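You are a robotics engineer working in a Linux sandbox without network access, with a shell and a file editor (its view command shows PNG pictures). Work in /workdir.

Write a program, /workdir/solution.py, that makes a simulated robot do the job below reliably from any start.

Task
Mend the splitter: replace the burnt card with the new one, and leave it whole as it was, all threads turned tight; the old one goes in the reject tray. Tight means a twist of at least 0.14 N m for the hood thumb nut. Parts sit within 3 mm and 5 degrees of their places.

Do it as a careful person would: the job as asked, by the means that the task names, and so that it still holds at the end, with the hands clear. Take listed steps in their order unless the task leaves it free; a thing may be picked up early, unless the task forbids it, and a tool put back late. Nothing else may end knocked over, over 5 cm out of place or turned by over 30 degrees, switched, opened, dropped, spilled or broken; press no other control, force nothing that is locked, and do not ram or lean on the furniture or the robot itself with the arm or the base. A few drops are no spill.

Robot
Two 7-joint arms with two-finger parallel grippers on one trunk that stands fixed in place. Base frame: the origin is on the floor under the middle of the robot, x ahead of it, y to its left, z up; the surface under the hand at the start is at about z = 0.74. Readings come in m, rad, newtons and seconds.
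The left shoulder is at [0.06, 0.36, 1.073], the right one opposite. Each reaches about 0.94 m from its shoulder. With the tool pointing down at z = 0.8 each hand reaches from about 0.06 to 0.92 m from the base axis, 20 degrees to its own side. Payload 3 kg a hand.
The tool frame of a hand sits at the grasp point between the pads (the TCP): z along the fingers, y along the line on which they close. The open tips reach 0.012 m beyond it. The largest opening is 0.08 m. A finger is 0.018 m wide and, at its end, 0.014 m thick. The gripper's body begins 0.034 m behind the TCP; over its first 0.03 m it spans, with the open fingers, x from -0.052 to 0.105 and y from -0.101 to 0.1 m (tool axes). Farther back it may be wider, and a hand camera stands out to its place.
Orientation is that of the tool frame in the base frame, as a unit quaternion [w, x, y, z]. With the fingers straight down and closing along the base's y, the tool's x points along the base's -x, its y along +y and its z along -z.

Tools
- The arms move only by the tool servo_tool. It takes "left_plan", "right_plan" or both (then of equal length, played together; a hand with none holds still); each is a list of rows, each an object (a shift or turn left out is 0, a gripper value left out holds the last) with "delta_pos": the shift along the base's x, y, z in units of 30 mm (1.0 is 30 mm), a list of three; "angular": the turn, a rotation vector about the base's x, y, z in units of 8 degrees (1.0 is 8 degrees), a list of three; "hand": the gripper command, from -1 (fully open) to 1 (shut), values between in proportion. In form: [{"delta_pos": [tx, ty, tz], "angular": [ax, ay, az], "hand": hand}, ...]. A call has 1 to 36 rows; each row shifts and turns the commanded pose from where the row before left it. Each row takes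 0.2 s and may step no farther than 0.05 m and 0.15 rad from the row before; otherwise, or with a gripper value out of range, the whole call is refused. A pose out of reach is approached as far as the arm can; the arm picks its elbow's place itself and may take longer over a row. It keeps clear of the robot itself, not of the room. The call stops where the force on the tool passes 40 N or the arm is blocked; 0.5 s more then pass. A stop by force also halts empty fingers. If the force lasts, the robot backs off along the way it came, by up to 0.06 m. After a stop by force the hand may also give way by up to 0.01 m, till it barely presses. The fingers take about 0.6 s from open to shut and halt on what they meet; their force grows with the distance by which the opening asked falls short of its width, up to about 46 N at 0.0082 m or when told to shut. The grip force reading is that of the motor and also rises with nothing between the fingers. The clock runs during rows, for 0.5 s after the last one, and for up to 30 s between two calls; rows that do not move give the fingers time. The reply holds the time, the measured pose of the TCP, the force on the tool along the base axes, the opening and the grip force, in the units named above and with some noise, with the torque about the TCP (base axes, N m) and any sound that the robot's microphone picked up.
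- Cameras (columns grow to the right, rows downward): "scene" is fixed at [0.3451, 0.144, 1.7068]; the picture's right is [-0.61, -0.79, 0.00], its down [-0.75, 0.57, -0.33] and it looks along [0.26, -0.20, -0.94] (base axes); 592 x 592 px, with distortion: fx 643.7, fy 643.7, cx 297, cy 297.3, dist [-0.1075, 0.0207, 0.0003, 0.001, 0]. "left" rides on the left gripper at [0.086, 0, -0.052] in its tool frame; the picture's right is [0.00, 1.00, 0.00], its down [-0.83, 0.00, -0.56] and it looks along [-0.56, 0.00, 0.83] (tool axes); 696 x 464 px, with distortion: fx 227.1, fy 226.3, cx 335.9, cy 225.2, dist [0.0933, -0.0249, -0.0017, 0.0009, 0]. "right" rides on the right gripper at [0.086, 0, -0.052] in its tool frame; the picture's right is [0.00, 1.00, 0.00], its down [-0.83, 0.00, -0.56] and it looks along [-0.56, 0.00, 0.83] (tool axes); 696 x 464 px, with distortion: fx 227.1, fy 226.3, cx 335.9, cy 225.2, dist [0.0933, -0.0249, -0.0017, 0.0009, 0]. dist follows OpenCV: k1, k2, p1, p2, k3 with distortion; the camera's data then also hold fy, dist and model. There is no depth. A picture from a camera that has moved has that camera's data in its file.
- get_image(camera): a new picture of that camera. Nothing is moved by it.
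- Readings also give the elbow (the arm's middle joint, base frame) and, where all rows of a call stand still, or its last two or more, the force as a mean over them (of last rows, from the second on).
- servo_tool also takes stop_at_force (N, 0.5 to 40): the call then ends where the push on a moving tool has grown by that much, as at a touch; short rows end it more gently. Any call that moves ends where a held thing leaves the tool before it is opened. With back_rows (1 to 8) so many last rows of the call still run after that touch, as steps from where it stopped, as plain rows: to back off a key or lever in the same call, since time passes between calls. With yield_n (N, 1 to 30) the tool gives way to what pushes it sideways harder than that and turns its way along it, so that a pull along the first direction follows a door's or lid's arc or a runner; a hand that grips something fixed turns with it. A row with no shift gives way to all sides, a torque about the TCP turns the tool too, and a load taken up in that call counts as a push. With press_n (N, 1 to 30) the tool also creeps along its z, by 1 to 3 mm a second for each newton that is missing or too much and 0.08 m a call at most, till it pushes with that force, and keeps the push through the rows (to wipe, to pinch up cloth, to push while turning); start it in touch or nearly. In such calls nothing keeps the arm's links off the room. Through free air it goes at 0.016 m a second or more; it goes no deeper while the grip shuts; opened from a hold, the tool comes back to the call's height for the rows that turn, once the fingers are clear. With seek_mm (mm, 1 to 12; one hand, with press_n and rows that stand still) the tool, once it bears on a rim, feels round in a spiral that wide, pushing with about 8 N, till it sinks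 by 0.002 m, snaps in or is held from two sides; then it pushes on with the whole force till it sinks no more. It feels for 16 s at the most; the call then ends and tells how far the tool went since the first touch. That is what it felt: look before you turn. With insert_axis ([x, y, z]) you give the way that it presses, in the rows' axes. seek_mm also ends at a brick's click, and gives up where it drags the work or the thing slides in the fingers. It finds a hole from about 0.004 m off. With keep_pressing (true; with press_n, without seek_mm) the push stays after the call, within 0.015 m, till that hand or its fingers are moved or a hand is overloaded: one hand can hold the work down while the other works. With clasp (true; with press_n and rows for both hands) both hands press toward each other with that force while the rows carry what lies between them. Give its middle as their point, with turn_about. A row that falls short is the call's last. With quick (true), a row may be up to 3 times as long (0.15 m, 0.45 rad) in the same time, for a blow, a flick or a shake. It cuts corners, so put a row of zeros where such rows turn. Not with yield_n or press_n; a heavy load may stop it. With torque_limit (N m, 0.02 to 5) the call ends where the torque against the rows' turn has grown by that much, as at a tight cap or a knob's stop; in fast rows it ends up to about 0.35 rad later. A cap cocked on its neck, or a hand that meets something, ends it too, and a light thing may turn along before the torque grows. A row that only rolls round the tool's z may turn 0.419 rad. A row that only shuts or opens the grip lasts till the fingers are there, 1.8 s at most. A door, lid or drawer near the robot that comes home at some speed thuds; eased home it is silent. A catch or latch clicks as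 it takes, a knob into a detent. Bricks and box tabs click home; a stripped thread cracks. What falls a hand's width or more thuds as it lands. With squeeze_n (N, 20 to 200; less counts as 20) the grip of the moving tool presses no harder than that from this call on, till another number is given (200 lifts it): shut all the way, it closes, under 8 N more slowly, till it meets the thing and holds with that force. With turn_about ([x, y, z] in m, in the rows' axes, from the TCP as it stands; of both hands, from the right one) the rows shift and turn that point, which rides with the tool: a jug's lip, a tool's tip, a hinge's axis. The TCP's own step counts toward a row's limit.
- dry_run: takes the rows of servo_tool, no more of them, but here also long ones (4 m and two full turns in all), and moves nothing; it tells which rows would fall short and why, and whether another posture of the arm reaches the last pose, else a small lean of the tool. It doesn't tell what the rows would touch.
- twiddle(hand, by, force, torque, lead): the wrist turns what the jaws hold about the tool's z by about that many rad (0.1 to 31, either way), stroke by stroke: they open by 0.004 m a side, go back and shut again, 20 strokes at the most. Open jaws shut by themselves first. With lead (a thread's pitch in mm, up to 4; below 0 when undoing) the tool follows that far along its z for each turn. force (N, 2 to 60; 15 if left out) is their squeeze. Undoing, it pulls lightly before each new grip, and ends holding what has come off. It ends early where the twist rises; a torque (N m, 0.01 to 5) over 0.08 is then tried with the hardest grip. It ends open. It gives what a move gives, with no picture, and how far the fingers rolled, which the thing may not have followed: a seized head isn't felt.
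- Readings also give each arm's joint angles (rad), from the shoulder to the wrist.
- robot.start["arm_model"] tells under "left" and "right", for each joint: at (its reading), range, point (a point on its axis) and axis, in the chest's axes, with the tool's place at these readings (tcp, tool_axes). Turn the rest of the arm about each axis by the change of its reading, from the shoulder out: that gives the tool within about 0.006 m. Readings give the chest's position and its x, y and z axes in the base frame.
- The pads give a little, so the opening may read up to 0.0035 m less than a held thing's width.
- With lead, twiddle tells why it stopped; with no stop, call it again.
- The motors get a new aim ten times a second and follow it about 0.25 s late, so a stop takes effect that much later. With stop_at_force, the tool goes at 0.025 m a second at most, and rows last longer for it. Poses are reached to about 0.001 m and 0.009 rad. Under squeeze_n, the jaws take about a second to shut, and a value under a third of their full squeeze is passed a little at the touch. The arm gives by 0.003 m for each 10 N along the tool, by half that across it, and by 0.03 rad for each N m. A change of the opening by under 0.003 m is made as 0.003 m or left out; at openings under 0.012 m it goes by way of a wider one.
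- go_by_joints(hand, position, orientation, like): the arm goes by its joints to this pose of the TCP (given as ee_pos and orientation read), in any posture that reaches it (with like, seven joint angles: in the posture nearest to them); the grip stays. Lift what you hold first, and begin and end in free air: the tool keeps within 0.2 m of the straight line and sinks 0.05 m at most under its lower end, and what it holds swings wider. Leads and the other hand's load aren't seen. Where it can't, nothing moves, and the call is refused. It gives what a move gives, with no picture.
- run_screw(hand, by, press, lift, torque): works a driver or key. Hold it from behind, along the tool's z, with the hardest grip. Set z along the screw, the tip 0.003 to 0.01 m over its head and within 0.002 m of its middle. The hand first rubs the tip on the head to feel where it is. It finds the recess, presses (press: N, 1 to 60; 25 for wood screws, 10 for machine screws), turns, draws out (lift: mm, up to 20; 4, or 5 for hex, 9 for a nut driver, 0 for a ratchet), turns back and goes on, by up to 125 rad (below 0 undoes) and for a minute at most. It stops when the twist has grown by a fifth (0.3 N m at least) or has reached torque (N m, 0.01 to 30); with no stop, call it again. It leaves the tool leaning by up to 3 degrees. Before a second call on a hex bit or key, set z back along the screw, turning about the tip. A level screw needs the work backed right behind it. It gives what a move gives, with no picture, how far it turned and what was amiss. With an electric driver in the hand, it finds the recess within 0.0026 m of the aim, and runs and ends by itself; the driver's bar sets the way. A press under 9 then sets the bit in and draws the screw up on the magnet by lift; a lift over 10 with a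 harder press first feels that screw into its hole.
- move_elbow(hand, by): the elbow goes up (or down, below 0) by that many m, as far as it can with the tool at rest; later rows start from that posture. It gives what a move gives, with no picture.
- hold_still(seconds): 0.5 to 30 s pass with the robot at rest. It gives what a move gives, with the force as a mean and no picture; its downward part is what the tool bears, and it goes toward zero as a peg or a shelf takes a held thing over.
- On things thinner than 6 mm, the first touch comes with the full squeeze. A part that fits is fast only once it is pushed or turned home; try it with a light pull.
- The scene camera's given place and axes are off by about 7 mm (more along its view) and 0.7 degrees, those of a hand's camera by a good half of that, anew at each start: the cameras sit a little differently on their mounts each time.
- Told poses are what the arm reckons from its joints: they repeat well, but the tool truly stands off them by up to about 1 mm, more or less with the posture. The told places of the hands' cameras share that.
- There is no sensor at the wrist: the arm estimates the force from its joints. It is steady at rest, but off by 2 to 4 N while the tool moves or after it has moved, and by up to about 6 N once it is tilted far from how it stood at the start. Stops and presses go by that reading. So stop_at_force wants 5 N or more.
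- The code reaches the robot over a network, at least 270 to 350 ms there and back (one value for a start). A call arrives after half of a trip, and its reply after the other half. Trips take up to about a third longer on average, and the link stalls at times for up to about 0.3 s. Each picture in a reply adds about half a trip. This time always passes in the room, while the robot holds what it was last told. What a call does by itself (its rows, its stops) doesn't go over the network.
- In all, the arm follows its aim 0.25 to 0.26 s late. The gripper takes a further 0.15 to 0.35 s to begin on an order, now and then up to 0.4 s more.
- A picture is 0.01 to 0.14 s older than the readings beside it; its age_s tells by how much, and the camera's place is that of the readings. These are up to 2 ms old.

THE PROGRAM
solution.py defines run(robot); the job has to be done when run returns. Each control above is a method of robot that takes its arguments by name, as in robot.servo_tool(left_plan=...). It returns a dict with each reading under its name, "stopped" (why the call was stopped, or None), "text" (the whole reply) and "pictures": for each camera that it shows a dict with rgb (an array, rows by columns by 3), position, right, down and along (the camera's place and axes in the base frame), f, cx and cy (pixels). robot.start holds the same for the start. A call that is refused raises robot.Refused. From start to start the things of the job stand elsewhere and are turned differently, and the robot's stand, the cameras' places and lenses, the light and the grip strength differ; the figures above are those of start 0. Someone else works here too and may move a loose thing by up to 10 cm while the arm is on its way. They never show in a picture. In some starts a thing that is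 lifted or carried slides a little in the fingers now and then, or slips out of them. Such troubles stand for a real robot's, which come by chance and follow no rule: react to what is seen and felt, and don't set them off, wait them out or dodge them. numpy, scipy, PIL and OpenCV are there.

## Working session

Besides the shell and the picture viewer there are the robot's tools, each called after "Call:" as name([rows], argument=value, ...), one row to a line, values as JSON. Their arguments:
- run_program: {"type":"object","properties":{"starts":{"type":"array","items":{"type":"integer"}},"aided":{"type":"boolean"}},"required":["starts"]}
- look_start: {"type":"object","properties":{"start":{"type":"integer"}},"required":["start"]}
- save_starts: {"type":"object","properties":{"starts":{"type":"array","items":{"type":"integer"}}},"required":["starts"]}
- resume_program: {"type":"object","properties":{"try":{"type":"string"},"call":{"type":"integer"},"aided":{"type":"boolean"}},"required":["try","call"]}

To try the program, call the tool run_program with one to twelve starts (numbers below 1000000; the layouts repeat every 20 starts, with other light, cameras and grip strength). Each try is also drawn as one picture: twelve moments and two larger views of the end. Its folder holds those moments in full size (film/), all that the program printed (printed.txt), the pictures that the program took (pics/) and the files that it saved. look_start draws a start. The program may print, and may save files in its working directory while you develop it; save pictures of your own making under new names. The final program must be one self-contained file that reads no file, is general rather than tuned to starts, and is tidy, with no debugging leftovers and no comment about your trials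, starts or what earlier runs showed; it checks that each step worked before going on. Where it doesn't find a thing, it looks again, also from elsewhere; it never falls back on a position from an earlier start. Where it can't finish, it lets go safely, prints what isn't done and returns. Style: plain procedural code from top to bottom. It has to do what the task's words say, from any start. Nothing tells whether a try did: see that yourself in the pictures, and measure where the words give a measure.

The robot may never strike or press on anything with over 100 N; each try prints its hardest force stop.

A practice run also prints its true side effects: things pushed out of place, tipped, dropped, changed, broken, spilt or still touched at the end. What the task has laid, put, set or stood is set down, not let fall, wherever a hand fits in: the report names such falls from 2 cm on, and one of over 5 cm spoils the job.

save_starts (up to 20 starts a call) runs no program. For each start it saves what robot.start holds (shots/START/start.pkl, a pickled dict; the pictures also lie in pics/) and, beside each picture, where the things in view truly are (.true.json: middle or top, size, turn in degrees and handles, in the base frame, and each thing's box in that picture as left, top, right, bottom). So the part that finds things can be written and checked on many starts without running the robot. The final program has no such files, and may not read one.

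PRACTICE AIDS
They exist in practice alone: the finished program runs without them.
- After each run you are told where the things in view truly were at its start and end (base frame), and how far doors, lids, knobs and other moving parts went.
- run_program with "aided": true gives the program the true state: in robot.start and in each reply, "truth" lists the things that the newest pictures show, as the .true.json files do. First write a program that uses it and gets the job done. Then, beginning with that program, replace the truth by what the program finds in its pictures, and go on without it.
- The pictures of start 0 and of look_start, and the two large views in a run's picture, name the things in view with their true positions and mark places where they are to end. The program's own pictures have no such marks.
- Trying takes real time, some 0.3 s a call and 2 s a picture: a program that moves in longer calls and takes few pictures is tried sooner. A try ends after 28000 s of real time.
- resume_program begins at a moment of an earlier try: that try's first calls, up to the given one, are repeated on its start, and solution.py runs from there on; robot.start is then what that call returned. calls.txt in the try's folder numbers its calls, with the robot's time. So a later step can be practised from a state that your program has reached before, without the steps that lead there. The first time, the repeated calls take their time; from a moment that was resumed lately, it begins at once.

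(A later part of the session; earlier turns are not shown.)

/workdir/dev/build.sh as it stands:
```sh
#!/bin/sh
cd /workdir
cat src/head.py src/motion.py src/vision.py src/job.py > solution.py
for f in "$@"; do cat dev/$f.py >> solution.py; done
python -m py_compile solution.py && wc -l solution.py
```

```bash
cd /workdir && cat src/vision.py; tail -25 solution.py | cut -c1-220
```

```text
# ---------------------------------------------------------------- pictures

def mounted(picture, error):
    """The picture with its camera moved by the error of the mount (shift and turn, in camera axes)."""
    axes = np.array([picture["right"], picture["down"], picture["along"]], float).T
    return dict(picture, eye=picture["position"] + axes @ error[:3], axes=axes @ turn(*error[3:6]))


def balanced(picture):
    """The picture without its colour cast, judged by the grey gripper along its lower edge."""
    grey = np.median(picture["rgb"][-40:].reshape(-1, 3), axis=0) + 1
    return dict(picture, rgb=(picture["rgb"] * grey.mean() / grey).astype(np.float32))


def look(hand):
    play(hand, [(NIL, NIL)] * 2)
    trim(hand)
    return balanced(mounted(STATE["robot"].get_image(camera=hand)["pictures"][hand], STATE["mount"][hand]))


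def project(picture, points):
    local = (points - picture["eye"]) @ picture["axes"]
    depth = np.maximum(local[..., 2], 1e-4)
    x, y = local[..., 0] / depth, local[..., 1] / depth
    k1, k2, p1, p2, k3 = picture["dist"]
    r2 = np.minimum(x * x + y * y, 3.5)
    gain = 1 + r2 * (k1 + r2 * (k2 + r2 * k3))
    return np.stack([picture["f"] * (x * gain + 2 * p1 * x * y + p2 * (r2 + 2 * x * x)) + picture["cx"],
                     picture["fy"] * (y * gain + p1 * (r2 + 2 * y * y) + 2 * p2 * x * y) + picture["cy"]], -1)


def sample(picture, pixels):
    pixels = np.clip(pixels, -10, 2000).astype(np.float32)
    return cv2.remap(picture["rgb"], pixels[..., 0], pixels[..., 1], cv2.INTER_CUBIC, borderValue=(128, 128, 128))


def grid(size, grain):
    """The x of the rows and the y of the columns of a plane view."""
    x, y = [(np.arange(n) - (n - 1) / 2) * grain for n in np.round(np.asarray(size) / grain).astype(int)]
    return x[:, None], y[None, :]


def plane_view(picture, pose, size, grain):
    """What the picture shows on the x-y plane of a frame."""
    x, y = grid(size, grain)
    return sample(picture, project(picture, pose[0] + x[..., None] * pose[1][:, 0] + y[..., None] * pose[1][:, 1]))


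def purity(colours, colour):
    return colours @ TINTS[colour] / (colours.sum(-1) + 20)


def search(picture, pattern, pose, radius, yaws=(0.0,), count=1, grain=0.001):
    """The best matches of a flat pattern in the plane of a pose, as (score, pose).

    A pattern is its size, the tints to compare and its patches (x, y, size x, size y, colour) on a grey
    ground; a patch without size y is a disc.
    """
    size, tints, patches = pattern
    x, y = grid(size, grain)
    template = np.full((x.size, y.size, 3), 128.0)
    for at_x, at_y, size_x, size_y, colour in patches:
        dx, dy = np.abs(x - at_x), np.abs(y - at_y)
        depth = np.minimum(size_x / 2 - dx, size_y / 2 - dy) if size_y else size_x / 2 - np.hypot(dx, dy)
        template += np.clip(depth / grain + 0.5, 0, 1)[..., None] * (np.array(colour) - template)
    template = (template @ np.transpose(tints)).astype(np.float32)
    matches = []
    for yaw in yaws:
        axes = pose[1] @ turn(z=yaw)
        view = plane_view(picture, (pose[0], axes), np.array(size) + 2 * radius, grain) @ np.transpose(tints)
        # Added grain keeps faint shading from scoring like a real contrast.
        view += np.random.default_rng(0).normal(0, 6, view.shape)
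        scores = cv2.matchTemplate(view.astype(np.float32), template, cv2.TM_CCOEFF_NORMED)
        for _ in range(count):
            row, column = np.unravel_index(scores.argmax(), scores.shape)
            offset = (np.array([row, column]) - (np.array(scores.shape) - 1) / 2) * grain
            matches.append((float(scores[row, column]), (at((pose[0], axes), *offset), axes)))
            cv2.circle(scores, (int(column), int(row)), int(0.012 / grain), -1, -1)
    best = []
    for score, match in sorted(matches, key=lambda match: -match[0]):
        if len(best) < count and all(np.linalg.norm(match[0] - other[0]) > 0.01 for _, other in best):
            best.append((score, match))
    return best


def box_outline(x, y, size_x, size_y, tint, pitch=0.002):
    """Rows of (point, tangent, tint) anticlockwise round a rectangle inside which the tint is stronger."""
    corners = np.array([[1, 1, 0], [-1, 1, 0], [-1, -1, 0], [1, -1, 0]]) * [size_x / 2, size_y / 2, 0] + [x, y, 0]
    rows = []
    for a, b in zip(corners, np.roll(corners, -1, 0)):
        length = np.linalg.norm(b - a)
        count = int(np.clip(length / pitch, 2, 16))
        rows += [[*(a + (b - a) * (i + 1) / (count + 1)), *((b - a) / length), *tint] for i in range(count)]
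    return np.array(rows)


def find_edges(picture, outline, pose, reach):
    """Look across an outline for its edges: the model points, pixels and normals of those that show."""
    points = pose[0] + outline[:, :3] @ pose[1].T
    pixels = project(picture, points)
    tangent = project(picture, points + 1e-4 * outline[:, 3:6] @ pose[1].T) - pixels
    normal = np.stack([tangent[:, 1], -tangent[:, 0]], 1) / (np.linalg.norm(tangent, axis=1)[:, None] + 1e-12)
    offsets = np.arange(-reach - 1, reach + 1.01, 0.25)
    colours = sample(picture, pixels[:, None] + normal[:, None] * offsets[:, None])
    slope = 4 * gaussian_filter1d(np.einsum("ijk,ik->ij", colours, outline[:, 6:]), 2, order=1, mode="nearest")
    near = (slope * (1 - 0.3 * (offsets / reach) ** 2))[:, 4:-4].argmax(1)[:, None] + np.arange(9)
    crest = np.take_along_axis(slope, near, 1)
    weight = np.maximum(crest - 0.5 * crest[:, 4:5], 1e-9)
    found = (weight * offsets[near]).sum(1) / weight.sum(1)
    shows = (crest[:, 4] > 5) & np.all((pixels > 4) & (pixels < np.array(picture["rgb"].shape[1::-1]) - 5), 1)
    return outline[shows, :3], (pixels + normal * found[:, None])[shows], normal[shows]


def misfit(picture, edges, pose):
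    points, pixels, normal = edges
    return np.sum((project(picture, pose[0] + points @ pose[1].T) - pixels) * normal, 1)


def fit_outline(picture, outline, guess, slack, reaches=(3, 2, 1.5)):
    """Fit a pose to the edges of an outline; it may leave the guess by about the slack (shift and turn).

    Gives the share of the outline that was found, the pose and the edges. A seventh unknown takes up how
    blur makes all edges look wider or narrower.
    """
    slack = np.append(np.maximum(slack, 1e-7), 0.25)
    scaled = np.zeros(7)

    def pose_at(scaled):
        return at(guess, *scaled[:3] * slack[:3]), guess[1] @ turn(*scaled[3:6] * slack[3:6])

    def offsets(scaled):
        return misfit(picture, edges, pose_at(scaled)) + scaled[6] * slack[6]

    def errors(scaled):
        return np.append(np.arcsinh(2 * np.tanh(offsets(scaled) / (0.8 * reach)) * 1.5), scaled)

    for reach in reaches:
        rows = outline(within(pose_at(scaled), picture["eye"])) if callable(outline) else outline
        edges = find_edges(picture, rows, pose_at(scaled), reach)
        scaled = least_squares(errors, scaled, max_nfev=20).x
    close = np.abs(offsets(scaled)) < 0.7
    return close.sum() / len(rows), pose_at(scaled), tuple(part[close] for part in edges)


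def best_fit(fits, least):
    """The (share, pose, edges) that explains the most of its outline, or None if that is too little."""
    best = max(fits, key=lambda fit: fit[0], default=None)
    return best if best is not None and best[0] >= least else None


# ---------------------------------------------------------------- recognising the parts

PAINT = {"red": (170, 45, 35), "green": (25, 115, 50), "blue": (20, 70, 150)}
ANY_YAW = np.radians(np.arange(-180, 180, 4))
HALF_TURN = np.radians(np.arange(-88, 90, 4))
MARK_PATTERN = (0.016, 0.09), list(TINTS.values()), [(0, y, 0.007, 0.014, PAINT[c]) for c, y in SLOTS.items()]
MARKS = np.vstack([box_outline(MARK_X, y, 0.007, 0.014, TINTS[c]) for c, y in SLOTS.items()])
VENT_PATTERN = (0.05, 0.088), [DARK], [(0, 0.008 * i, 0.034, 0.0024, NIL) for i in range(-4, 5)]
VENTS = np.vstack([box_outline(0, 0.008 * i, 0.034, 0.0024, DARK, 0.004) for i in range(-4, 5)])
NUT_PATTERN = (0.034, 0.034), [DARK], [(0, 0, 0.022, None, NIL)]
# A card's frame: the origin in the middle of its top edge, z toward that edge, y out of its bare face.
FACE = np.array([[-1.0, 0, 0], [0, 0, 1], [0, 1, 0]])


def yaws_for(radius, wide):
    """Close to where a thing is expected, only its expected turn is tried."""
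    return np.radians([-6, -3, 0, 3, 6]) if radius <= NEAR else wide


def nut_outline(eye):
    """The silhouette of a nut as seen from the eye, in the frame of its middle."""
    angles = np.linspace(0, 2 * np.pi, 48, endpoint=False)
    out = np.stack([np.cos(angles), np.sin(angles), 0 * angles], 1)
    points = out * NUT_RADIUS + np.where(out @ eye > NUT_RADIUS, -0.5, 0.5)[:, None] * NUT_HEIGHT * UP
    return np.hstack([points, np.cross(UP, out), np.tile(DARK, (len(out), 1))])


def card_outline(colour):
    """The body of a card, seen from above and from the side of its bare face."""
    rows = box_outline(0, -0.018, 0.044, 0.036, TINTS[colour])
    rows[:, 2] = np.where(rows[:, 1] > -1e-4, -0.0008, 0.0008)
    return np.hstack([rows[:, :3] @ FACE, rows[:, 3:6] @ FACE, rows[:, 6:]])


def find_chassis(picture, pose, radius):
    matches = search(picture, MARK_PATTERN, (at(pose, MARK_X), pose[1]), radius, yaws_for(radius, ANY_YAW), 2)
    fit = best_fit([fit_outline(picture, MARKS, (at(match, -MARK_X), match[1]), [0.002, 0.002, 0, 0, 0, 0.04])
                    for score, match in matches if score > 0.5], 0.6)
    return fit and fit[1]


def fit_hood(picture, pose, radius, heights=(0.0,), tilt=0.03):
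    """The hood's top by its vents; each match is also tried one vent further, as they look alike."""
    score, match = max((search(picture, VENT_PATTERN, (at(pose, z=height), pose[1]), radius,
                               yaws_for(radius, HALF_TURN))[0] for height in heights), key=lambda found: found[0])
    return best_fit([fit_outline(picture, VENTS, (at(match, y=0.008 * i), match[1]), [0.004] * 3 + [tilt, tilt, 0.04])
                     for i in (0, -1, 1) if score > 0.4], 0.75)


def find_hood(picture, pose, radius):
    fit = fit_hood(picture, pose, radius, (-0.006, 0, 0.006))
    return fit and fit[1]


def find_splitter(picture, pose, radius):
    """The chassis under its hood; it takes both vents and marks, as a drawing can show either."""
    hood = find_hood(picture, (at(pose, z=HOOD_TOP), pose[1]), radius)
    return hood and find_chassis(picture, (at(hood, z=-HOOD_TOP), turn(z=yaw_of(hood[1]))), 0.015)


def apart(point, others, distance):
    return all(np.linalg.norm((point - other)[:2]) > distance for other in others)


def nearest(poses, pose):
    return min(poses, key=lambda found: np.linalg.norm(found[0] - pose[0]), default=None)


def find_nut(picture, pose, radius, others):
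    """Farther from where it is expected, a nut may lie on the board, the chassis or the hood."""
    levels = [pose[0][2]] if radius <= NEAR else STATE["level"] + NUT_HEIGHT / 2 + np.array([BOARD, 0, HOOD_TOP])
    fits = [fit_outline(picture, nut_outline, match, [0.004, 0.004, 0.004, 0, 0, 0]) for level in levels
            for score, match in search(picture, NUT_PATTERN, (np.append(pose[0][:2], level), pose[1]), radius, count=4)
            if score > 0.6]
    return nearest([found for share, found, _ in fits if share > 0.7 and apart(found[0], others, 0.014)], pose)


def patches(picture, pose, radius, colour, least, grain):
    """The patches of a colour in the plane of a pose, as rectangles: (pose, length along its x, width, share filled)."""
    view = plane_view(picture, pose, (2 * radius, 2 * radius), grain)
    shows = (purity(view, colour) > least) & (view.argmax(-1) == np.argmax(TINTS[colour]))
    shows = cv2.medianBlur(shows.astype(np.uint8), 3)
    found = []
    for contour in cv2.findContours(shows, cv2.RETR_EXTERNAL, cv2.CHAIN_APPROX_SIMPLE)[0]:
        middle, sides, angle = cv2.minAreaRect(contour[..., ::-1].copy())
        axes = pose[1] @ turn(z=np.radians(angle + 90 * (sides[1] > sides[0])))
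        found.append(((at(pose, *(np.array(middle) - (len(shows) - 1) / 2) * grain), axes), max(sides) * grain,
                      min(sides) * grain, cv2.contourArea(contour) / max(np.prod(sides), 1)))
    return found


def find_tray(picture, pose, radius):
    """The middle of a red rectangle of the tray's size, whatever lies in it."""
    return nearest([(found[0], pose[1]) for found, long, short, share in patches(picture, pose, radius + 0.08, "red", 0.3, 0.002)
                    if 0.075 < short < 0.115 and 0.1 < long < 0.14 and share > 0.6], pose)


def is_tray_floor(picture, tray):
    return np.mean(purity(plane_view(picture, tray, (0.06, 0.06), 0.002), "red") > 0.2) > 0.4


def tray_has_card(picture, tray):
    return np.mean(purity(plane_view(picture, tray, (0.07, 0.07), 0.002), "red") < 0.1) > 0.08


def is_bare_board(picture, pose, size):
    view = cv2.blur(plane_view(picture, pose, size, 0.002), (3, 3))
    return np.all(purity(view, "blue") > 0.06)


def find_spare(picture, pose, radius, colour, others):
    """The card that stands in its holder, from the side of its bare face."""
    pattern = (0.06, 0.05), [TINTS[colour]], [(0, 0, 0.044, 0.014, PAINT[colour])]
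    matches = search(picture, pattern, (at(pose, z=-0.018), pose[1]), radius, count=3)
    fit = best_fit([fit_outline(picture, card_outline(colour), (at(match, dx, dy, 0.018), match[1]),
                                [0.004, 0.004, 0.0003, 0, 0, 0.03], (4, 2, 1.5))
                    for score, match in matches
                    if score > 0.35 and apart(match[0], others, 0.04) and apart(match[0], STATE["chassis"][:1], 0.1)
                    for dx in (-0.004, 0, 0.004) for dy in (-0.003, 0.003)], 0.65)
    return fit and fit[1]


def find_fallen_card(picture, pose, radius, colour, others):
    """Where to pinch a loose card, with x across it; if it lies flat, y points away from its gold contacts."""
    def gold(card):
        return np.mean(plane_view(picture, (at(card, y=-0.019), card[1]), (0.03, 0.004), 0.001) @ GOLD)

    cards, board = [], (np.append(pose[0][:2], STATE["level"] + BOARD), np.eye(3))
    for patch, long, short, _ in patches(picture, board, radius + 0.06, colour, 0.025, 0.001):
        if 0.038 < long < 0.07 and within(STATE["chassis"], patch[0])[0] < 0.13 and apart(patch[0], others, 0.035):
            # The larger it shows on the plane of the board, the higher it lies.
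            card = picture["eye"] + (patch[0] - picture["eye"]) * 0.044 / long, patch[1]
            if short > 0.75 * long:
                card = max(((card[0], card[1] @ turn(z=i * QUARTER)) for i in range(4)), key=gold)
                card = at(card, y=0.022 * short / long - CARD_PINCH), card[1]
            cards.append(card)
    return nearest(cards, pose)


def shows_chip(picture, card):
    """Whether a card that lies flat has its components up."""
    light = cv2.blur(plane_view(picture, (at(card, y=0.007), card[1]), (0.034, 0.028), 0.001).max(-1), (3, 3))
    return light.min() < 0.55 * np.median(light)


def fit_card(picture, colour, pose, radius):
    """A card that is free to shift and turn in its own plane."""
    pattern = (0.06, 0.05), [TINTS[colour]], [(0, 0, 0.044, 0.036, PAINT[colour])]
    match = search(picture, pattern, (at(pose, z=-0.018), pose[1] @ FACE), radius, np.radians([-16, -8, 0, 8, 16]))[0][1]
    return best_fit([fit_outline(picture, card_outline(colour), (at(match, y=0.018 + dz), match[1] @ FACE),
                                 [0.003, 0, 0.003, 0, 0.1, 0]) for dz in (0, 0.002)], 0.55)


def dark_share(picture, colour, pose, size):
    """How much of a card's face lacks the card's colour, under a burn."""
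    strength = plane_view(picture, pose, size, 0.001) @ TINTS[colour]
    return float(np.mean(strength < 0.4 * np.percentile(strength, 85))) if np.percentile(strength, 85) > 20 else 0.0


    if _n in globals(): _wrap(_n)
for _n in 'is_tight nut_gap'.split():
    if _n in globals(): _wrap(_n,False,'left')
_run=run
def run(robot):
    robot=_Proxy(robot); _run(robot)
    log('END calls',robot.calls,'elbow',DEV.get('el'))
    if robot.start.get('truth') is not None: robot.get_image('scene')

import base64
def run(robot):
    robot=_Proxy(robot); robot.calls=340
    STATE.update(pickle.loads(base64.b64decode(b'gASVtAoAAAAAAAB9lCiMBW1vZGVslH2UKIwEbGVmdJR9lCiMAmF0lF2UKEc/tbbDdgv12Ec/tjSXt0FKTUc/pvaURnOB2Ec///JRwZOzp0e/cpiI+GGmDUc/8O8VYZEUkEc/wOO801qFiGWMBXJhbmdllF2UKF2UKEfABuYSg5B
    STATE.update(robot=robot,reading=robot.start); STATE['aim']={h:tcp(h) for h in REST}; STATE['held']={h:None for h in REST}
    try:
        pick_nut(np.array([0.565,0.281,0.756]),[])
        _g=grip
        def g2(h,o,s=200):
            _g(h,o,s); robot.get_image('left')
        globals()['grip']=g2
        p=turn_nut_over()
        globals()['grip']=_g
        pick_nut(p,[]); start_nut(STUD_Y,NIL)
    except Stuck as e: log('STUCK',e)
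    log('END',robot.calls); robot.get_image('scene')
```

Call:
resume_program(try="034_start102", call=340, aided=true)

```text
start 102: the program ran to its end; ended at 759 s after 79 calls; force stops 0; side effects: vs nut0 is still touched; picture: runs/035_start102/film.png
truly, at the start (base frame, m): card hood middle [0.615, 0.12, 0.821], turned -90.0 degrees; card middle [0.58, -0.043, 0.777], turned -90.0 degrees; hood thumb nut middle [0.615, 0.176, 0.852], turned -90.0 degrees; hood thumb nut middle [0.615, 0.064, 0.852], turned -90.0 degrees; reject tray top [0.655, -0.135, 0.755], turned -90.0 degrees; splitter chassis middle [0.613, 0.12, 0.802], turned -90.0 degrees; reject tray middle [0.655, -0.135, 0.762], turned -90.0 degrees; repair board middle [0.625, 0.12, 0.751], turned -90.0 degrees; splitter leaflet middle [0.861, 0.069, 0.873], turned -93.0 degrees
truly, at the end (base frame, m): card hood middle [0.616, 0.119, 0.821], turned -90.0 degrees; hood thumb nut middle [0.615, 0.176, 0.857], turned 105.0 degrees; hood thumb nut middle [0.556, 0.359, 0.756], turned 88.0 degrees; burnt card middle [0.659, -0.136, 0.759], turned -179.0 degrees; reject tray top [0.656, -0.135, 0.755], turned -90.0 degrees; splitter chassis middle [0.614, 0.12, 0.802], turned -90.0 degrees; repair board middle [0.625, 0.12, 0.751], turned -90.0 degrees; splitter leaflet middle [0.861, 0.069, 0.873], turned -93.0 degrees; reject tray middle [0.656, -0.135, 0.762], turned -90.0 degrees
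```

```bash
cd /workdir && cat runs/035_start102/log.txt | cut -c1-260 | head -70
```

```text
 626.1  > pick_nut [565. 281. 756.] [] call 340
 628.3    pic 1 call 343 left [0.2, 0.336, 1.3671] hood[616, 120, 821]y-90t0 nut[565, 281, 756]y11t180 BURNT[659, -136, 759]y-179t90 chassis[614, 120, 802]y-90t0 leaflet[861, 69, 873]y-93t0 tray[655, -135, 762]y-90t0
 628.3    = seek left 0.0360 -> [565.3 279.8 759.2]r[ 0. -0.  0.] 
 628.3    > pick_up left nut [565.3 279.8 759.2] 0.0360 . 0 call 343
 637.3      = lower left -> True l p=[564.8 279.8 778.9]r[ -0.3   0.5 -90.4] F=[-0.3, -0.4, -0.1] Mz=0.17 w=0.0369 g=0.0
 641.8      = touch left 0.0350 -> True l p=[565.4 279.5 763.3]r[ -0.    0.1 -90.4] F=[-0.7, 0.5, 0.8] Mz=0.15 w=0.0369 g=0.0
 644.2      = grip left -> None l p=[564.6 279.7 764.7]r[ -0.    0.1 -90.4] F=[-0.6, 0.5, -0.7] Mz=0.1 w=0.0187 g=48.9
 645.7      = held_fast left -> False l p=[564.7 279.8 770. ]r[ -0.    0.1 -90.3] F=[-0.4, 0.8, -1.5] Mz=0.12 w=0.0187 g=49.0
 647.1    < pick_up -> 0 l p=[565.2 280.4 789.7]r[ -0.1   0.1 -90.4] F=[-2.0, 0.2, -1.1] Mz=0.13 w=0.0187 g=49.2
 647.1  < pick_nut -> True l p=[565.2 280.4 789.7]r[ -0.1   0.1 -90.4] F=[-2.0, 0.2, -1.1] Mz=0.13 w=0.0187 g=49.2
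 647.1  > turn_nut_over call 354
 663.0    = touch left 0.0500 -> True l p=[415.5  89.2 753.3]r[-0.1 -0.3 89.8] F=[-0.7, 0.0, 0.4] Mz=0.19 w=0.0187 g=48.6
 664.5    = grip left 0.0260 -> None l p=[415.6  89.3 753.3]r[-0.1 -0.3 89.8] F=[-0.7, 0.0, 0.4] Mz=0.19 w=0.0257 g=0.0
 664.5    pic 2 call 361 left [0.0341, 0.069, 1.2181] nut[416, 88, 745]y-169t180(in l [ 1.3 -0.4  8.3])
 666.8    = set_down left 0.0260 -> None l p=[415.2  89.7 772.6]r[-0.1 -0.3 89.8] F=[-0.2, 0.3, -2.0] Mz=0.09 w=0.0257 g=0.0
 670.8    = grip left -> None l p=[415.2  88.6 766.3]r[-0.1 -0.3 89.8] F=[-0.8, -0.4, -0.5] Mz=0.2 w=0.0 g=37.9
 670.8    pic 3 call 366 left [0.0312, 0.0739, 1.229]
 672.7    = grip left 0.0260 -> None l p=[415.2  88.6 766.3]r[-0.1 -0.3 89.8] F=[-0.7, -0.4, -0.4] Mz=0.2 w=0.026 g=0.0
 672.7    pic 4 call 368 left [0.0312, 0.0739, 1.229]
 678.9    = touch left 0.0160 -> True l p=[415.2  88.8 754.8]r[-35.8  35.9  84.7] F=[-1.5, 1.0, -0.2] Mz=0.49 w=0.026 g=0.0
 680.3    = grip left -> None l p=[415.3  88.7 754.8]r[-35.8  35.9  84.7] F=[-1.5, 1.0, -0.1] Mz=0.5 w=0.0187 g=49.5
 680.3    pic 5 call 373 left [0.1431, 0.1081, 1.2639] nut[415, 88, 746]y-169t180(in l [-5.8  0.3  6.6])
 688.1    = touch left 0.0160 -> True l p=[415.3  88.4 754.9]r[ 20.  -20.2  88.3] F=[-0.3, -1.3, 1.7] Mz=-0.04 w=0.0187 g=48.7
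 689.8    = grip left 0.0260 -> None l p=[415.3  88.4 755. ]r[ 20.  -20.2  88.3] F=[-0.5, -1.4, 1.1] Mz=-0.05 w=0.0257 g=0.0
 689.8    pic 6 call 379 left [0.004, 0.0521, 1.1672] nut[413, 92, 750]y-174t90(in l [-1.1  2.3  6.1]) nut[556, 359, 756]y88t0
 696.7    = touch left 0.0160 -> True l p=[415.4  96.7 755. ]r[-35.6  35.9  84.8] F=[-1.3, 3.0, 0.0] Mz=0.49 w=0.0255 g=0.0
 698.1    = grip left -> None l p=[415.4  96.7 755. ]r[-35.6  35.9  84.8] F=[-1.1, 2.5, -0.7] Mz=0.5 w=0.0187 g=48.8
 698.1    pic 7 call 384 left [0.1579, 0.1231, 1.2748] nut[415, 93, 752]y180t91(in l [0.4 0.4 4.7])
 705.7    = touch left 0.0160 -> True l p=[415.4  96.9 754.8]r[ 20.1 -20.4  88.6] F=[-1.0, -1.7, 2.5] Mz=-0.03 w=0.0187 g=49.0
 707.1    = grip left 0.0340 -> None l p=[415.4  96.9 754.8]r[ 20.1 -20.4  88.6] F=[-0.5, -1.6, 1.8] Mz=-0.03 w=0.0338 g=0.0
 707.1    pic 8 call 390 left [0.0139, 0.0561, 1.182] nut[417, 96, 745]y171t0(in l [ 5.1 -1.6  8.4])
 709.4  < turn_nut_over -> [415.2 102.7 745.1] l p=[415.3  96.3 775. ]r[ 20.  -20.4  88.6] F=[0.4, -1.3, -0.2] Mz=-0.01 w=0.0338 g=0.1
 709.4  > pick_nut [415.2 102.7 745.1] [] call 391
 718.7    pic 9 call 395 left [0.1108, 0.2521, 1.377]
 718.7    = seek left 0.0360 -> [417.2  95.1 747.5]r[ 0. -0.  0.] 
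 718.7    > pick_up left nut [417.2  95.1 747.5] 0.0360 . 0 call 395
 727.8      = lower left -> True l p=[417.5  95.3 767.5]r[ -0.3   0.1 -90.2] F=[-0.1, -0.3, 0.2] Mz=0.13 w=0.0369 g=0.0
 732.1      = touch left 0.0350 -> True l p=[417.1  95.4 752.6]r[  0.1  -0.3 -90.2] F=[-1.6, 0.0, 1.4] Mz=0.09 w=0.0369 g=0.3
 734.3      = grip left -> None l p=[417.2  95.  753.3]r[  0.1  -0.3 -90.2] F=[-1.4, -0.4, 0.4] Mz=0.1 w=0.0187 g=48.6
 735.7      = held_fast left -> False l p=[416.9  95.  758.7]r[  0.1  -0.3 -90.2] F=[-0.8, 0.7, -0.9] Mz=0.14 w=0.0187 g=48.9
 737.1    < pick_up -> 0 l p=[417.4  95.3 778.9]r[  0.1  -0.3 -90.2] F=[-0.8, 0.0, -1.3] Mz=0.12 w=0.0187 g=49.8
 737.1  < pick_nut -> True l p=[417.4  95.3 778.9]r[  0.1  -0.3 -90.2] F=[-0.8, 0.0, -1.3] Mz=0.12 w=0.0187 g=49.8
 737.1  > start_nut 0.0560 [0. 0. 0.] call 406
 744.1    pic 10 call 410 left [0.1762, 0.1441, 1.289] nut[614, 119, 899]y-79t1(in l [ 1.1 -0.4  8.1])
 744.1    = seek left -> [615.5 119.  794.9]r[-0.  -0.   0.1] 
 749.9    = lower left -> True l p=[614.9 175.1 873.8]r[ 0.1  0.  51.1] F=[-0.2, 0.8, 1.1] Mz=0.18 w=0.0187 g=49.3
 753.4    = touch left 0.0160 -> True l p=[615.2 175.8 865.4]r[ 0.1  0.  51.2] F=[-0.8, 3.0, 0.1] Mz=0.18 w=0.0187 g=49.1
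 757.0    EV l p=[615.2 175.9 865.1]r[   0.5   -0.2 -155.6] F=[-2.1, 2.7, 2.4] Mz=0.19 w=0.0187 g=48.6 {'press_n': 4} []
 758.7    = held_fast left -> True l p=[615.2 175.9 865.1]r[   0.3   -0.3 -155.5] F=[-1.2, 0.2, 0.1] Mz=0.2 w=0.0187 g=48.9
 758.7  < start_nut -> True l p=[615.2 175.9 865.1]r[   0.3   -0.3 -155.5] F=[-1.2, 0.2, 0.1] Mz=0.2 w=0.0187 g=48.9
 758.7  END 418
 758.7  pic 11 call 419 scene  hood[616, 119, 821]y-90t0 nut[615, 176, 857]y105t0(in l [-0.2 -0.2  8.1]) tray[656, -135, 762]y-90t0
```

```bash
cd /workdir && dev/build.sh hook && python -c "import ast;ast.parse(open('solution.py').read())" && mkdir -p tmp/src_036 && cp src/*.py tmp/src_036/ && cat dev/sumlog.py && cat dev/chs.py
```

```text
1250 solution.py
import sys,glob,re
run=sys.argv[1]
NORM=dict(pick_nut=2,start_nut=2,pick_hood=2,lower_hood=1,pick_spare=1,push_card=1)
for d in sorted(glob.glob(f'/workdir/runs/{run}_start*'),key=lambda d:int(d.split('start')[-1])):
    L=open(d+'/log.txt').read().split('\n')
    c=lambda s:sum(s in l for l in L)
    print(d.split('start')[-1],{k:c('> '+k+' ') for k in NORM if c('> '+k+' ')!=NORM[k]} or '','undo',*[l.split('-> ')[1].split()[0] for l in L if '< undo_nut' in l],''.join(l.split('-> ')[1][0] for l in L if '= is_tight' in l),*[l.split('-> ')[1].split()[0][-2:] for l in L if '= nut_gap' in l],*[f'{k}:{c(k)}' for k in('seek_mm','ELBOW') if c(k)])
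    for i,l in enumerate(L):
        if 'SLIPPED' in l or 'FULL' in l or 'crack' in l or 'out of reach' in l or 'blocked' in l or ('lower ' in l and '-> False' in l) or ('thud' in l):
            print('    ',re.sub(r'\s+',' ',re.sub(r'F=.*?Mz=\S+','',l)).replace('; the commanded pose is now the measured one','')[:330 if 'FULL' in l else 150])
            nx=[x for x in L[i:i+12] if ' pic ' in x]
            if nx: print('        ',re.sub(r'.*?\]','',nx[0],1)[:130])
import sys,glob,re
for d in sorted(glob.glob(f'/workdir/runs/{sys.argv[1]}_start*'),key=lambda d:int(d.split('start')[-1])):
    out=[];last=None;step=''
    for l in open(d+'/log.txt'):
        m=re.search(r'> (undo_nut|park_hood|pull_card|push_card|refit_hood|start_nut)',l)
        if m: step=m.group(1)[:4]
        m=re.search(r'seek left.*-> \[ *([-\d.]+) +([-\d.]+) +[\d.]+ *\]r\[ *\S+ +\S+ +([-\d.]+) *\]',l)
        if m:
            v=[float(x) for x in m.groups()]
            if last is None: last=v
            out.append(f"{step}({v[0]-last[0]:.1f},{v[1]-last[1]:.1f},{v[2]-last[2]:.1f})")
    print(d.split('start')[-1],*out)
```

Call:
run_program(starts=[121,147,148,149,150,151,152,153,154,155,156,157], aided=true)

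```text
start 121: the program ran to its end; ended at 901 s after 470 calls; force stops 0; side effects: none; picture: runs/036_start121/film.png
truly, at the start (base frame, m): card hood middle [0.665, 0.12, 0.821], turned -90.0 degrees; card middle [0.63, -0.043, 0.777], turned -90.0 degrees; hood thumb nut middle [0.665, 0.176, 0.852], turned -90.0 degrees; hood thumb nut middle [0.665, 0.064, 0.852], turned -90.0 degrees; reject tray top [0.627, -0.141, 0.755], turned -129.0 degrees; reject tray middle [0.627, -0.141, 0.762], turned -129.0 degrees; splitter chassis middle [0.663, 0.12, 0.802], turned -90.0 degrees; repair board middle [0.675, 0.12, 0.751], turned -90.0 degrees
truly, at the end (base frame, m): card hood middle [0.666, 0.12, 0.821], turned -90.0 degrees; hood thumb nut middle [0.666, 0.176, 0.852], turned -25.0 degrees; hood thumb nut middle [0.666, 0.064, 0.852], turned -47.0 degrees; burnt card middle [0.632, -0.142, 0.759], turned -174.0 degrees; reject tray top [0.628, -0.141, 0.755], turned -129.0 degrees; reject tray middle [0.628, -0.141, 0.762], turned -129.0 degrees; splitter chassis middle [0.664, 0.12, 0.802], turned -90.0 degrees
The splitter is mended.

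start 147: the program ran to its end; ended at 891 s after 448 calls; force stops 0; side effects: none; picture: runs/036_start147/film.png
truly, at the start (base frame, m): card hood middle [0.665, 0.12, 0.821], turned -90.0 degrees; card middle [0.63, -0.043, 0.777], turned -90.0 degrees; hood thumb nut middle [0.665, 0.176, 0.852], turned -90.0 degrees; hood thumb nut middle [0.665, 0.064, 0.852], turned -90.0 degrees; reject tray top [0.705, -0.135, 0.755], turned -90.0 degrees; reject tray middle [0.705, -0.135, 0.762], turned -90.0 degrees; splitter chassis middle [0.663, 0.12, 0.802], turned -90.0 degrees; repair board middle [0.675, 0.12, 0.751], turned -90.0 degrees; splitter leaflet middle [0.905, 0.102, 0.873], turned -89.0 degrees
truly, at the end (base frame, m): card hood middle [0.667, 0.12, 0.821], turned -90.0 degrees; hood thumb nut middle [0.667, 0.176, 0.852], turned -20.0 degrees; hood thumb nut middle [0.666, 0.064, 0.852], turned -13.0 degrees; burnt card middle [0.709, -0.137, 0.759], turned -178.0 degrees; reject tray top [0.706, -0.135, 0.755], turned -90.0 degrees; reject tray middle [0.706, -0.135, 0.762], turned -90.0 degrees; splitter chassis middle [0.665, 0.12, 0.802], turned -90.0 degrees
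The splitter is mended.

start 148: the program ran to its end; ended at 765 s after 434 calls; force stops 0; side effects: none; picture: runs/036_start148/film.png
truly, at the start (base frame, m): card hood middle [0.615, 0.12, 0.821], turned -90.0 degrees; card middle [0.58, -0.043, 0.777], turned -90.0 degrees; hood thumb nut middle [0.615, 0.176, 0.852], turned -90.0 degrees; hood thumb nut middle [0.615, 0.064, 0.852], turned -90.0 degrees; reject tray top [0.655, -0.135, 0.755], turned -90.0 degrees; reject tray middle [0.655, -0.135, 0.762], turned -90.0 degrees; splitter chassis middle [0.613, 0.12, 0.802], turned -90.0 degrees; repair board middle [0.625, 0.12, 0.751], turned -90.0 degrees; splitter leaflet middle [0.863, 0.182, 0.873], turned -94.0 degrees
truly, at the end (base frame, m): card hood middle [0.633, 0.356, 0.777], turned -90.0 degrees; card middle [0.614, 0.147, 0.819], turned -90.0 degrees; card middle [0.614, 0.104, 0.817], turned -90.0 degrees; card middle [0.614, 0.087, 0.819], turned -90.0 degrees; hood thumb nut middle [0.564, 0.284, 0.756], turned 103.0 degrees; hood thumb nut middle [0.563, 0.326, 0.756], turned 110.0 degrees; burnt card middle [0.663, -0.135, 0.759], turned -179.0 degrees; reject tray top [0.655, -0.135, 0.755], turned -90.0 degrees; reject tray middle [0.655, -0.135, 0.762], turned -90.0 degrees; splitter chassis middle [0.613, 0.12, 0.802], turned -90.0 degrees; repair board middle [0.625, 0.12, 0.751], turned -90.0 degrees
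Stopped: the fallen card is not to be found. Not done: seat the new card; refit the hood; tighten the nuts.

start 149: the program ran to its end; ended at 908 s after 476 calls; force stops 0; side effects: none; picture: runs/036_start149/film.png
truly, at the start (base frame, m): card hood middle [0.615, 0.12, 0.821], turned -90.0 degrees; card middle [0.58, -0.043, 0.777], turned -90.0 degrees; hood thumb nut middle [0.615, 0.176, 0.852], turned -90.0 degrees; hood thumb nut middle [0.615, 0.064, 0.852], turned -90.0 degrees; reject tray top [0.655, -0.135, 0.755], turned -90.0 degrees; splitter chassis middle [0.613, 0.12, 0.802], turned -90.0 degrees; repair board middle [0.625, 0.12, 0.751], turned -90.0 degrees; reject tray middle [0.655, -0.135, 0.762], turned -90.0 degrees; splitter leaflet middle [0.863, 0.183, 0.873], turned -85.0 degrees
truly, at the end (base frame, m): card hood middle [0.614, 0.121, 0.821], turned -90.0 degrees; hood thumb nut middle [0.614, 0.177, 0.852], turned -9.0 degrees; hood thumb nut middle [0.613, 0.065, 0.852], turned -9.0 degrees; burnt card middle [0.661, -0.136, 0.759], turned -179.0 degrees; reject tray top [0.655, -0.134, 0.755], turned -90.0 degrees; reject tray middle [0.655, -0.134, 0.762], turned -90.0 degrees; splitter chassis middle [0.612, 0.121, 0.802], turned -90.0 degrees; repair board middle [0.625, 0.121, 0.751], turned -90.0 degrees
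The splitter is mended.

start 150: the program ran to its end; ended at 848 s after 447 calls; force stops 0; side effects: none; picture: runs/036_start150/film.png
truly, at the start (base frame, m): card hood middle [0.615, 0.12, 0.821], turned -90.0 degrees; card middle [0.58, -0.043, 0.777], turned -90.0 degrees; hood thumb nut middle [0.615, 0.176, 0.852], turned -90.0 degrees; hood thumb nut middle [0.615, 0.064, 0.852], turned -90.0 degrees; reject tray top [0.655, -0.135, 0.755], turned -90.0 degrees; reject tray middle [0.655, -0.135, 0.762], turned -90.0 degrees; splitter chassis middle [0.613, 0.12, 0.802], turned -90.0 degrees; repair board middle [0.625, 0.12, 0.751], turned -90.0 degrees; splitter leaflet middle [0.847, 0.111, 0.873], turned -89.0 degrees
truly, at the end (base frame, m): card hood middle [0.614, 0.119, 0.821], turned -90.0 degrees; hood thumb nut middle [0.614, 0.175, 0.852], turned -19.0 degrees; hood thumb nut middle [0.614, 0.063, 0.852], turned -7.0 degrees; burnt card middle [0.66, -0.135, 0.759], turned -179.0 degrees; reject tray top [0.655, -0.136, 0.755], turned -90.0 degrees; reject tray middle [0.655, -0.136, 0.762], turned -90.0 degrees; splitter chassis middle [0.612, 0.119, 0.802], turned -90.0 degrees; repair board middle [0.625, 0.119, 0.751], turned -90.0 degrees
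The splitter is mended.

start 151: the program ran to its end; ended at 890 s after 453 calls; force stops 0; side effects: none; picture: runs/036_start151/film.png
truly, at the start (base frame, m): card hood middle [0.615, 0.12, 0.821], turned -90.0 degrees; card middle [0.58, -0.043, 0.777], turned -90.0 degrees; hood thumb nut middle [0.615, 0.176, 0.852], turned -90.0 degrees; hood thumb nut middle [0.615, 0.064, 0.852], turned -90.0 degrees; reject tray top [0.655, -0.135, 0.755], turned -90.0 degrees; splitter chassis middle [0.613, 0.12, 0.802], turned -90.0 degrees; reject tray middle [0.655, -0.135, 0.762], turned -90.0 degrees; repair board middle [0.625, 0.12, 0.751], turned -90.0 degrees; splitter leaflet middle [0.864, 0.122, 0.873], turned -95.0 degrees
truly, at the end (base frame, m): card hood middle [0.618, 0.121, 0.821], turned -90.0 degrees; hood thumb nut middle [0.617, 0.176, 0.852], turned -10.0 degrees; hood thumb nut middle [0.616, 0.064, 0.852], turned -11.0 degrees; burnt card middle [0.661, -0.136, 0.759], turned -179.0 degrees; reject tray top [0.656, -0.134, 0.755], turned -90.0 degrees; reject tray middle [0.656, -0.134, 0.762], turned -90.0 degrees; splitter chassis middle [0.615, 0.12, 0.802], turned -90.0 degrees; repair board middle [0.626, 0.12, 0.751], turned -90.0 degrees
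The splitter is mended.

start 152: the program ran to its end; ended at 1130 s after 599 calls; force stops 0; side effects: none; picture: runs/036_start152/film.png
truly, at the start (base frame, m): card hood middle [0.715, 0.07, 0.821], turned -90.0 degrees; card middle [0.68, -0.093, 0.777], turned -90.0 degrees; hood thumb nut middle [0.715, 0.126, 0.852], turned -90.0 degrees; hood thumb nut middle [0.715, 0.014, 0.852], turned -90.0 degrees; reject tray top [0.755, -0.185, 0.755], turned -90.0 degrees; splitter chassis middle [0.713, 0.07, 0.802], turned -90.0 degrees; reject tray middle [0.755, -0.185, 0.762], turned -90.0 degrees; repair board middle [0.725, 0.07, 0.751], turned -90.0 degrees
truly, at the end (base frame, m): card hood middle [0.716, 0.07, 0.821], turned -91.0 degrees; hood thumb nut middle [0.716, 0.127, 0.852], turned 12.0 degrees; hood thumb nut middle [0.715, 0.015, 0.852], turned -17.0 degrees; burnt card middle [0.762, -0.185, 0.759], turned -179.0 degrees; reject tray top [0.756, -0.184, 0.755], turned -90.0 degrees; reject tray middle [0.756, -0.184, 0.762], turned -90.0 degrees
The splitter is mended.

start 153: the program ran to its end; ended at 999 s after 500 calls; force stops 0; side effects: none; picture: runs/036_start153/film.png
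truly, at the start (base frame, m): card hood middle [0.615, 0.12, 0.821], turned -90.0 degrees; card middle [0.58, -0.043, 0.777], turned -90.0 degrees; hood thumb nut middle [0.615, 0.176, 0.852], turned -90.0 degrees; hood thumb nut middle [0.615, 0.064, 0.852], turned -90.0 degrees; reject tray top [0.575, -0.136, 0.755], turned 157.0 degrees; splitter chassis middle [0.613, 0.12, 0.802], turned -90.0 degrees; repair board middle [0.625, 0.12, 0.751], turned -90.0 degrees; reject tray middle [0.575, -0.136, 0.762], turned 157.0 degrees; splitter leaflet middle [0.867, 0.167, 0.873], turned -93.0 degrees
truly, at the end (base frame, m): card hood middle [0.615, 0.121, 0.821], turned -90.0 degrees; hood thumb nut middle [0.616, 0.177, 0.852], turned -18.0 degrees; hood thumb nut middle [0.615, 0.176, 0.863], turned 87.0 degrees; burnt card middle [0.581, -0.136, 0.759], turned 180.0 degrees; reject tray top [0.575, -0.136, 0.755], turned 157.0 degrees; reject tray middle [0.575, -0.136, 0.762], turned 157.0 degrees; splitter chassis middle [0.614, 0.121, 0.802], turned -90.0 degrees; repair board middle [0.625, 0.12, 0.751], turned -90.0 degrees
Stopped: a nut does not come tight on the hood. Not done: tighten the nuts.

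start 154: the program ran to its end; ended at 888 s after 446 calls; force stops 0; side effects: none; picture: runs/036_start154/film.png
truly, at the start (base frame, m): card hood middle [0.665, 0.07, 0.821], turned -90.0 degrees; card middle [0.63, -0.093, 0.777], turned -90.0 degrees; hood thumb nut middle [0.665, 0.126, 0.852], turned -90.0 degrees; hood thumb nut middle [0.665, 0.014, 0.852], turned -90.0 degrees; reject tray top [0.683, -0.168, 0.755], turned 16.0 degrees; reject tray middle [0.683, -0.168, 0.762], turned 16.0 degrees; splitter chassis middle [0.663, 0.07, 0.802], turned -90.0 degrees; repair board middle [0.675, 0.07, 0.751], turned -90.0 degrees
truly, at the end (base frame, m): card hood middle [0.665, 0.07, 0.821], turned -90.0 degrees; hood thumb nut middle [0.666, 0.127, 0.852], turned -8.0 degrees; hood thumb nut middle [0.665, 0.015, 0.852], turned -10.0 degrees; burnt card middle [0.689, -0.169, 0.759], turned -179.0 degrees; reject tray top [0.683, -0.168, 0.755], turned 16.0 degrees; reject tray middle [0.683, -0.168, 0.762], turned 16.0 degrees
The splitter is mended.

start 155: the program ran to its end; ended at 879 s after 450 calls; force stops 1, the hardest at 40 N; side effects: none; picture: runs/036_start155/film.png
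truly, at the start (base frame, m): card hood middle [0.615, 0.12, 0.821], turned -90.0 degrees; card middle [0.58, -0.043, 0.777], turned -90.0 degrees; hood thumb nut middle [0.615, 0.176, 0.852], turned -90.0 degrees; hood thumb nut middle [0.615, 0.064, 0.852], turned -90.0 degrees; reject tray top [0.538, -0.127, 0.755], turned 81.0 degrees; reject tray middle [0.538, -0.127, 0.762], turned 81.0 degrees; splitter chassis middle [0.613, 0.12, 0.802], turned -90.0 degrees; repair board middle [0.625, 0.12, 0.751], turned -90.0 degrees; splitter leaflet middle [0.866, 0.118, 0.873], turned -91.0 degrees
truly, at the end (base frame, m): card hood middle [0.618, 0.12, 0.821], turned -90.0 degrees; hood thumb nut middle [0.617, 0.175, 0.852], turned -14.0 degrees; hood thumb nut middle [0.616, 0.063, 0.852], turned -13.0 degrees; burnt card middle [0.544, -0.128, 0.759], turned 179.0 degrees; reject tray top [0.539, -0.127, 0.755], turned 81.0 degrees; reject tray middle [0.539, -0.127, 0.762], turned 81.0 degrees; splitter chassis middle [0.615, 0.119, 0.802], turned -90.0 degrees; repair board middle [0.626, 0.12, 0.751], turned -90.0 degrees
The splitter is mended.

start 156: the program ran to its end; ended at 882 s after 449 calls; force stops 0; side effects: none; picture: runs/036_start156/film.png
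truly, at the start (base frame, m): card hood middle [0.615, 0.12, 0.821], turned -90.0 degrees; card middle [0.58, -0.043, 0.777], turned -90.0 degrees; hood thumb nut middle [0.615, 0.176, 0.852], turned -90.0 degrees; hood thumb nut middle [0.615, 0.064, 0.852], turned -90.0 degrees; reject tray top [0.655, -0.135, 0.755], turned -90.0 degrees; reject tray middle [0.655, -0.135, 0.762], turned -90.0 degrees; splitter chassis middle [0.613, 0.12, 0.802], turned -90.0 degrees; repair board middle [0.625, 0.12, 0.751], turned -90.0 degrees
truly, at the end (base frame, m): card hood middle [0.618, 0.119, 0.821], turned -90.0 degrees; hood thumb nut middle [0.617, 0.176, 0.852], turned -28.0 degrees; hood thumb nut middle [0.617, 0.064, 0.852], turned -26.0 degrees; burnt card middle [0.662, -0.136, 0.759], turned -179.0 degrees; reject tray top [0.656, -0.135, 0.755], turned -90.0 degrees; reject tray middle [0.656, -0.135, 0.762], turned -90.0 degrees; splitter chassis middle [0.615, 0.12, 0.802], turned -90.0 degrees; repair board middle [0.626, 0.12, 0.751], turned -90.0 degrees
The splitter is mended.

start 157: the program ran to its end; ended at 931 s after 487 calls; force stops 0; side effects: none; picture: runs/036_start157/film.png
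truly, at the start (base frame, m): card hood middle [0.665, 0.07, 0.821], turned -90.0 degrees; card middle [0.63, -0.093, 0.777], turned -90.0 degrees; hood thumb nut middle [0.665, 0.126, 0.852], turned -90.0 degrees; hood thumb nut middle [0.665, 0.014, 0.852], turned -90.0 degrees; reject tray top [0.598, -0.163, 0.755], turned 179.0 degrees; splitter chassis middle [0.663, 0.07, 0.802], turned -90.0 degrees; reject tray middle [0.598, -0.163, 0.762], turned 179.0 degrees; repair board middle [0.675, 0.07, 0.751], turned -90.0 degrees; splitter leaflet middle [0.918, 0.097, 0.873], turned -95.0 degrees
truly, at the end (base frame, m): card hood middle [0.665, 0.07, 0.821], turned -90.0 degrees; hood thumb nut middle [0.665, 0.125, 0.852], turned -2.0 degrees; hood thumb nut middle [0.665, 0.126, 0.863], turned 24.0 degrees; burnt card middle [0.603, -0.165, 0.759], turned -179.0 degrees; reject tray top [0.598, -0.164, 0.755], turned 179.0 degrees; reject tray middle [0.598, -0.164, 0.762], turned 179.0 degrees
Stopped: a nut does not come tight on the hood. Not done: tighten the nuts.
```

```bash
cd /workdir && python dev/sumlog.py 036; grep -h END runs/036_start*/log.txt
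```

```text
121  undo 9 9 TT 04 05
      731.4 SLIPPED l p=[616.2 333.5 769.4]r[ -0. -0. -90.3] w=0.0 g=34.5 [] call 387
          nut[661, 365, 756]y115t0
147  undo 9 9 TT 06 04
148 {'pick_nut': 0, 'start_nut': 0, 'pick_hood': 1, 'lower_hood': 0, 'pick_spare': 2, 'push_card': 2} undo 9 9  ELBOW:2
      499.7 SLIPPED r p=[614.4 121.1 907.7]r[ 0.5 -2.3 0.1] w=0.0 g=32.5 ['stopped in row 3 (right hand): the held thing left the tool'] call 277
          card[614, 104, 817]y-90t42
149 {'pick_nut': 3, 'start_nut': 3} undo 9 9 FFTT 08 07
      756.2 SLIPPED l p=[563.7 335.9 885.7]r[ -0.4 -0.1 -90.2] w=0.0 g=29.3 ['stopped in row 5 (left hand): the held thing left the tool'] call 403
          nut[564, 336, 756]y103t0
150  undo 9 9 TT 02 02
151  undo 9 9 TFT 05 06
152 {'pick_nut': 3, 'pick_spare': 2, 'push_card': 2} undo 9 9 TT 05 05
      214.0 SLIPPED l p=[681.5 251.1 920.8]r[ 0. 0.2 -69.9] w=0.0 g=35.5 ['heard: thud', 'stopped in row 10 (left hand): the held thing left the tool'] cal
          nut[690, 258, 756]y132t0
      514.1 SLIPPED r p=[707.8 30.1 907.5]r[ 0.1 0. 15.2] w=0.0 g=35.7 ['stopped in row 4 (right hand): the held thing left the tool'] call 282
          card[712, -59, 757]y-59t71
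      567.1 EV r p=[759.3 42.7 906.2]r[ 0.2 -0.3 -34. ] w=0.0141 g=0.1 {} ['right hand out of reach, approached as far as the arm can: row 8 (row 8: the ar
         
      598.2 SLIPPED r p=[707.9 -65.4 782.1]r[ 17.8 -10. 119.9] w=0.0 g=25.7 [] call 335
          card[715, -57, 757]y-59t71
      632.5 SLIPPED r p=[711.1 -65.8 783.1]r[ 17.3 28.2 -61.7] w=0.0 g=20.8 [] call 354
          card[715, -57, 757]y-65t73
153 {'pick_nut': 1, 'start_nut': 1} undo 9 9 FTTTTFTF 90 83 68 78 82
154  undo 9 9 TT 02 04
155  undo 9 9 TT 06 08
      515.6 FULL ['heard: snap', 'stopped in row 4 (right hand): the force on the tool passed its limit at 40 N (the readings are from after the stop)']
          card[616, 117, 819]y-90t0
156  undo 9 9 TT 04 04
157 {'pick_nut': 1, 'start_nut': 1} undo 9 9 FTFTTTFF 80 79 73 84
 900.0  END calls 469 elbow (-0.3649, 514.9)
 889.9  END calls 447 elbow (-0.365, 532.7)
 764.3  END calls 433 elbow (-0.4221, 654.2)
 907.1  END calls 475 elbow (-0.366, 517.4)
 847.0  END calls 446 elbow (-0.3602, 2.6)
 888.8  END calls 452 elbow (-0.3609, 2.5)
1129.9  END calls 598 elbow (-0.3601, 2.4)
 997.9  END calls 499 elbow (-0.36, 540.3)
 886.9  END calls 445 elbow (-0.3689, 109.4)
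 878.6  END calls 449 elbow (-0.36, 2.9)
 881.0  END calls 448 elbow (-0.36, 525.7)
 930.4  END calls 486 elbow (-0.3591, 930.4)/workdir/dev/sumlog.py:12: DeprecationWarning: 'count' is passed as positional argument
  if nx: print('        ',re.sub(r'.*?\]','',nx[0],1)[:130])
```

```bash
cd /workdir && for s in 153 157; do echo == $s; awk '/> fit_nut/{n++} n>=2' runs/036_start$s/log.txt | head -32 | cut -c1-250; done
```

```text
== 153
== 157
```

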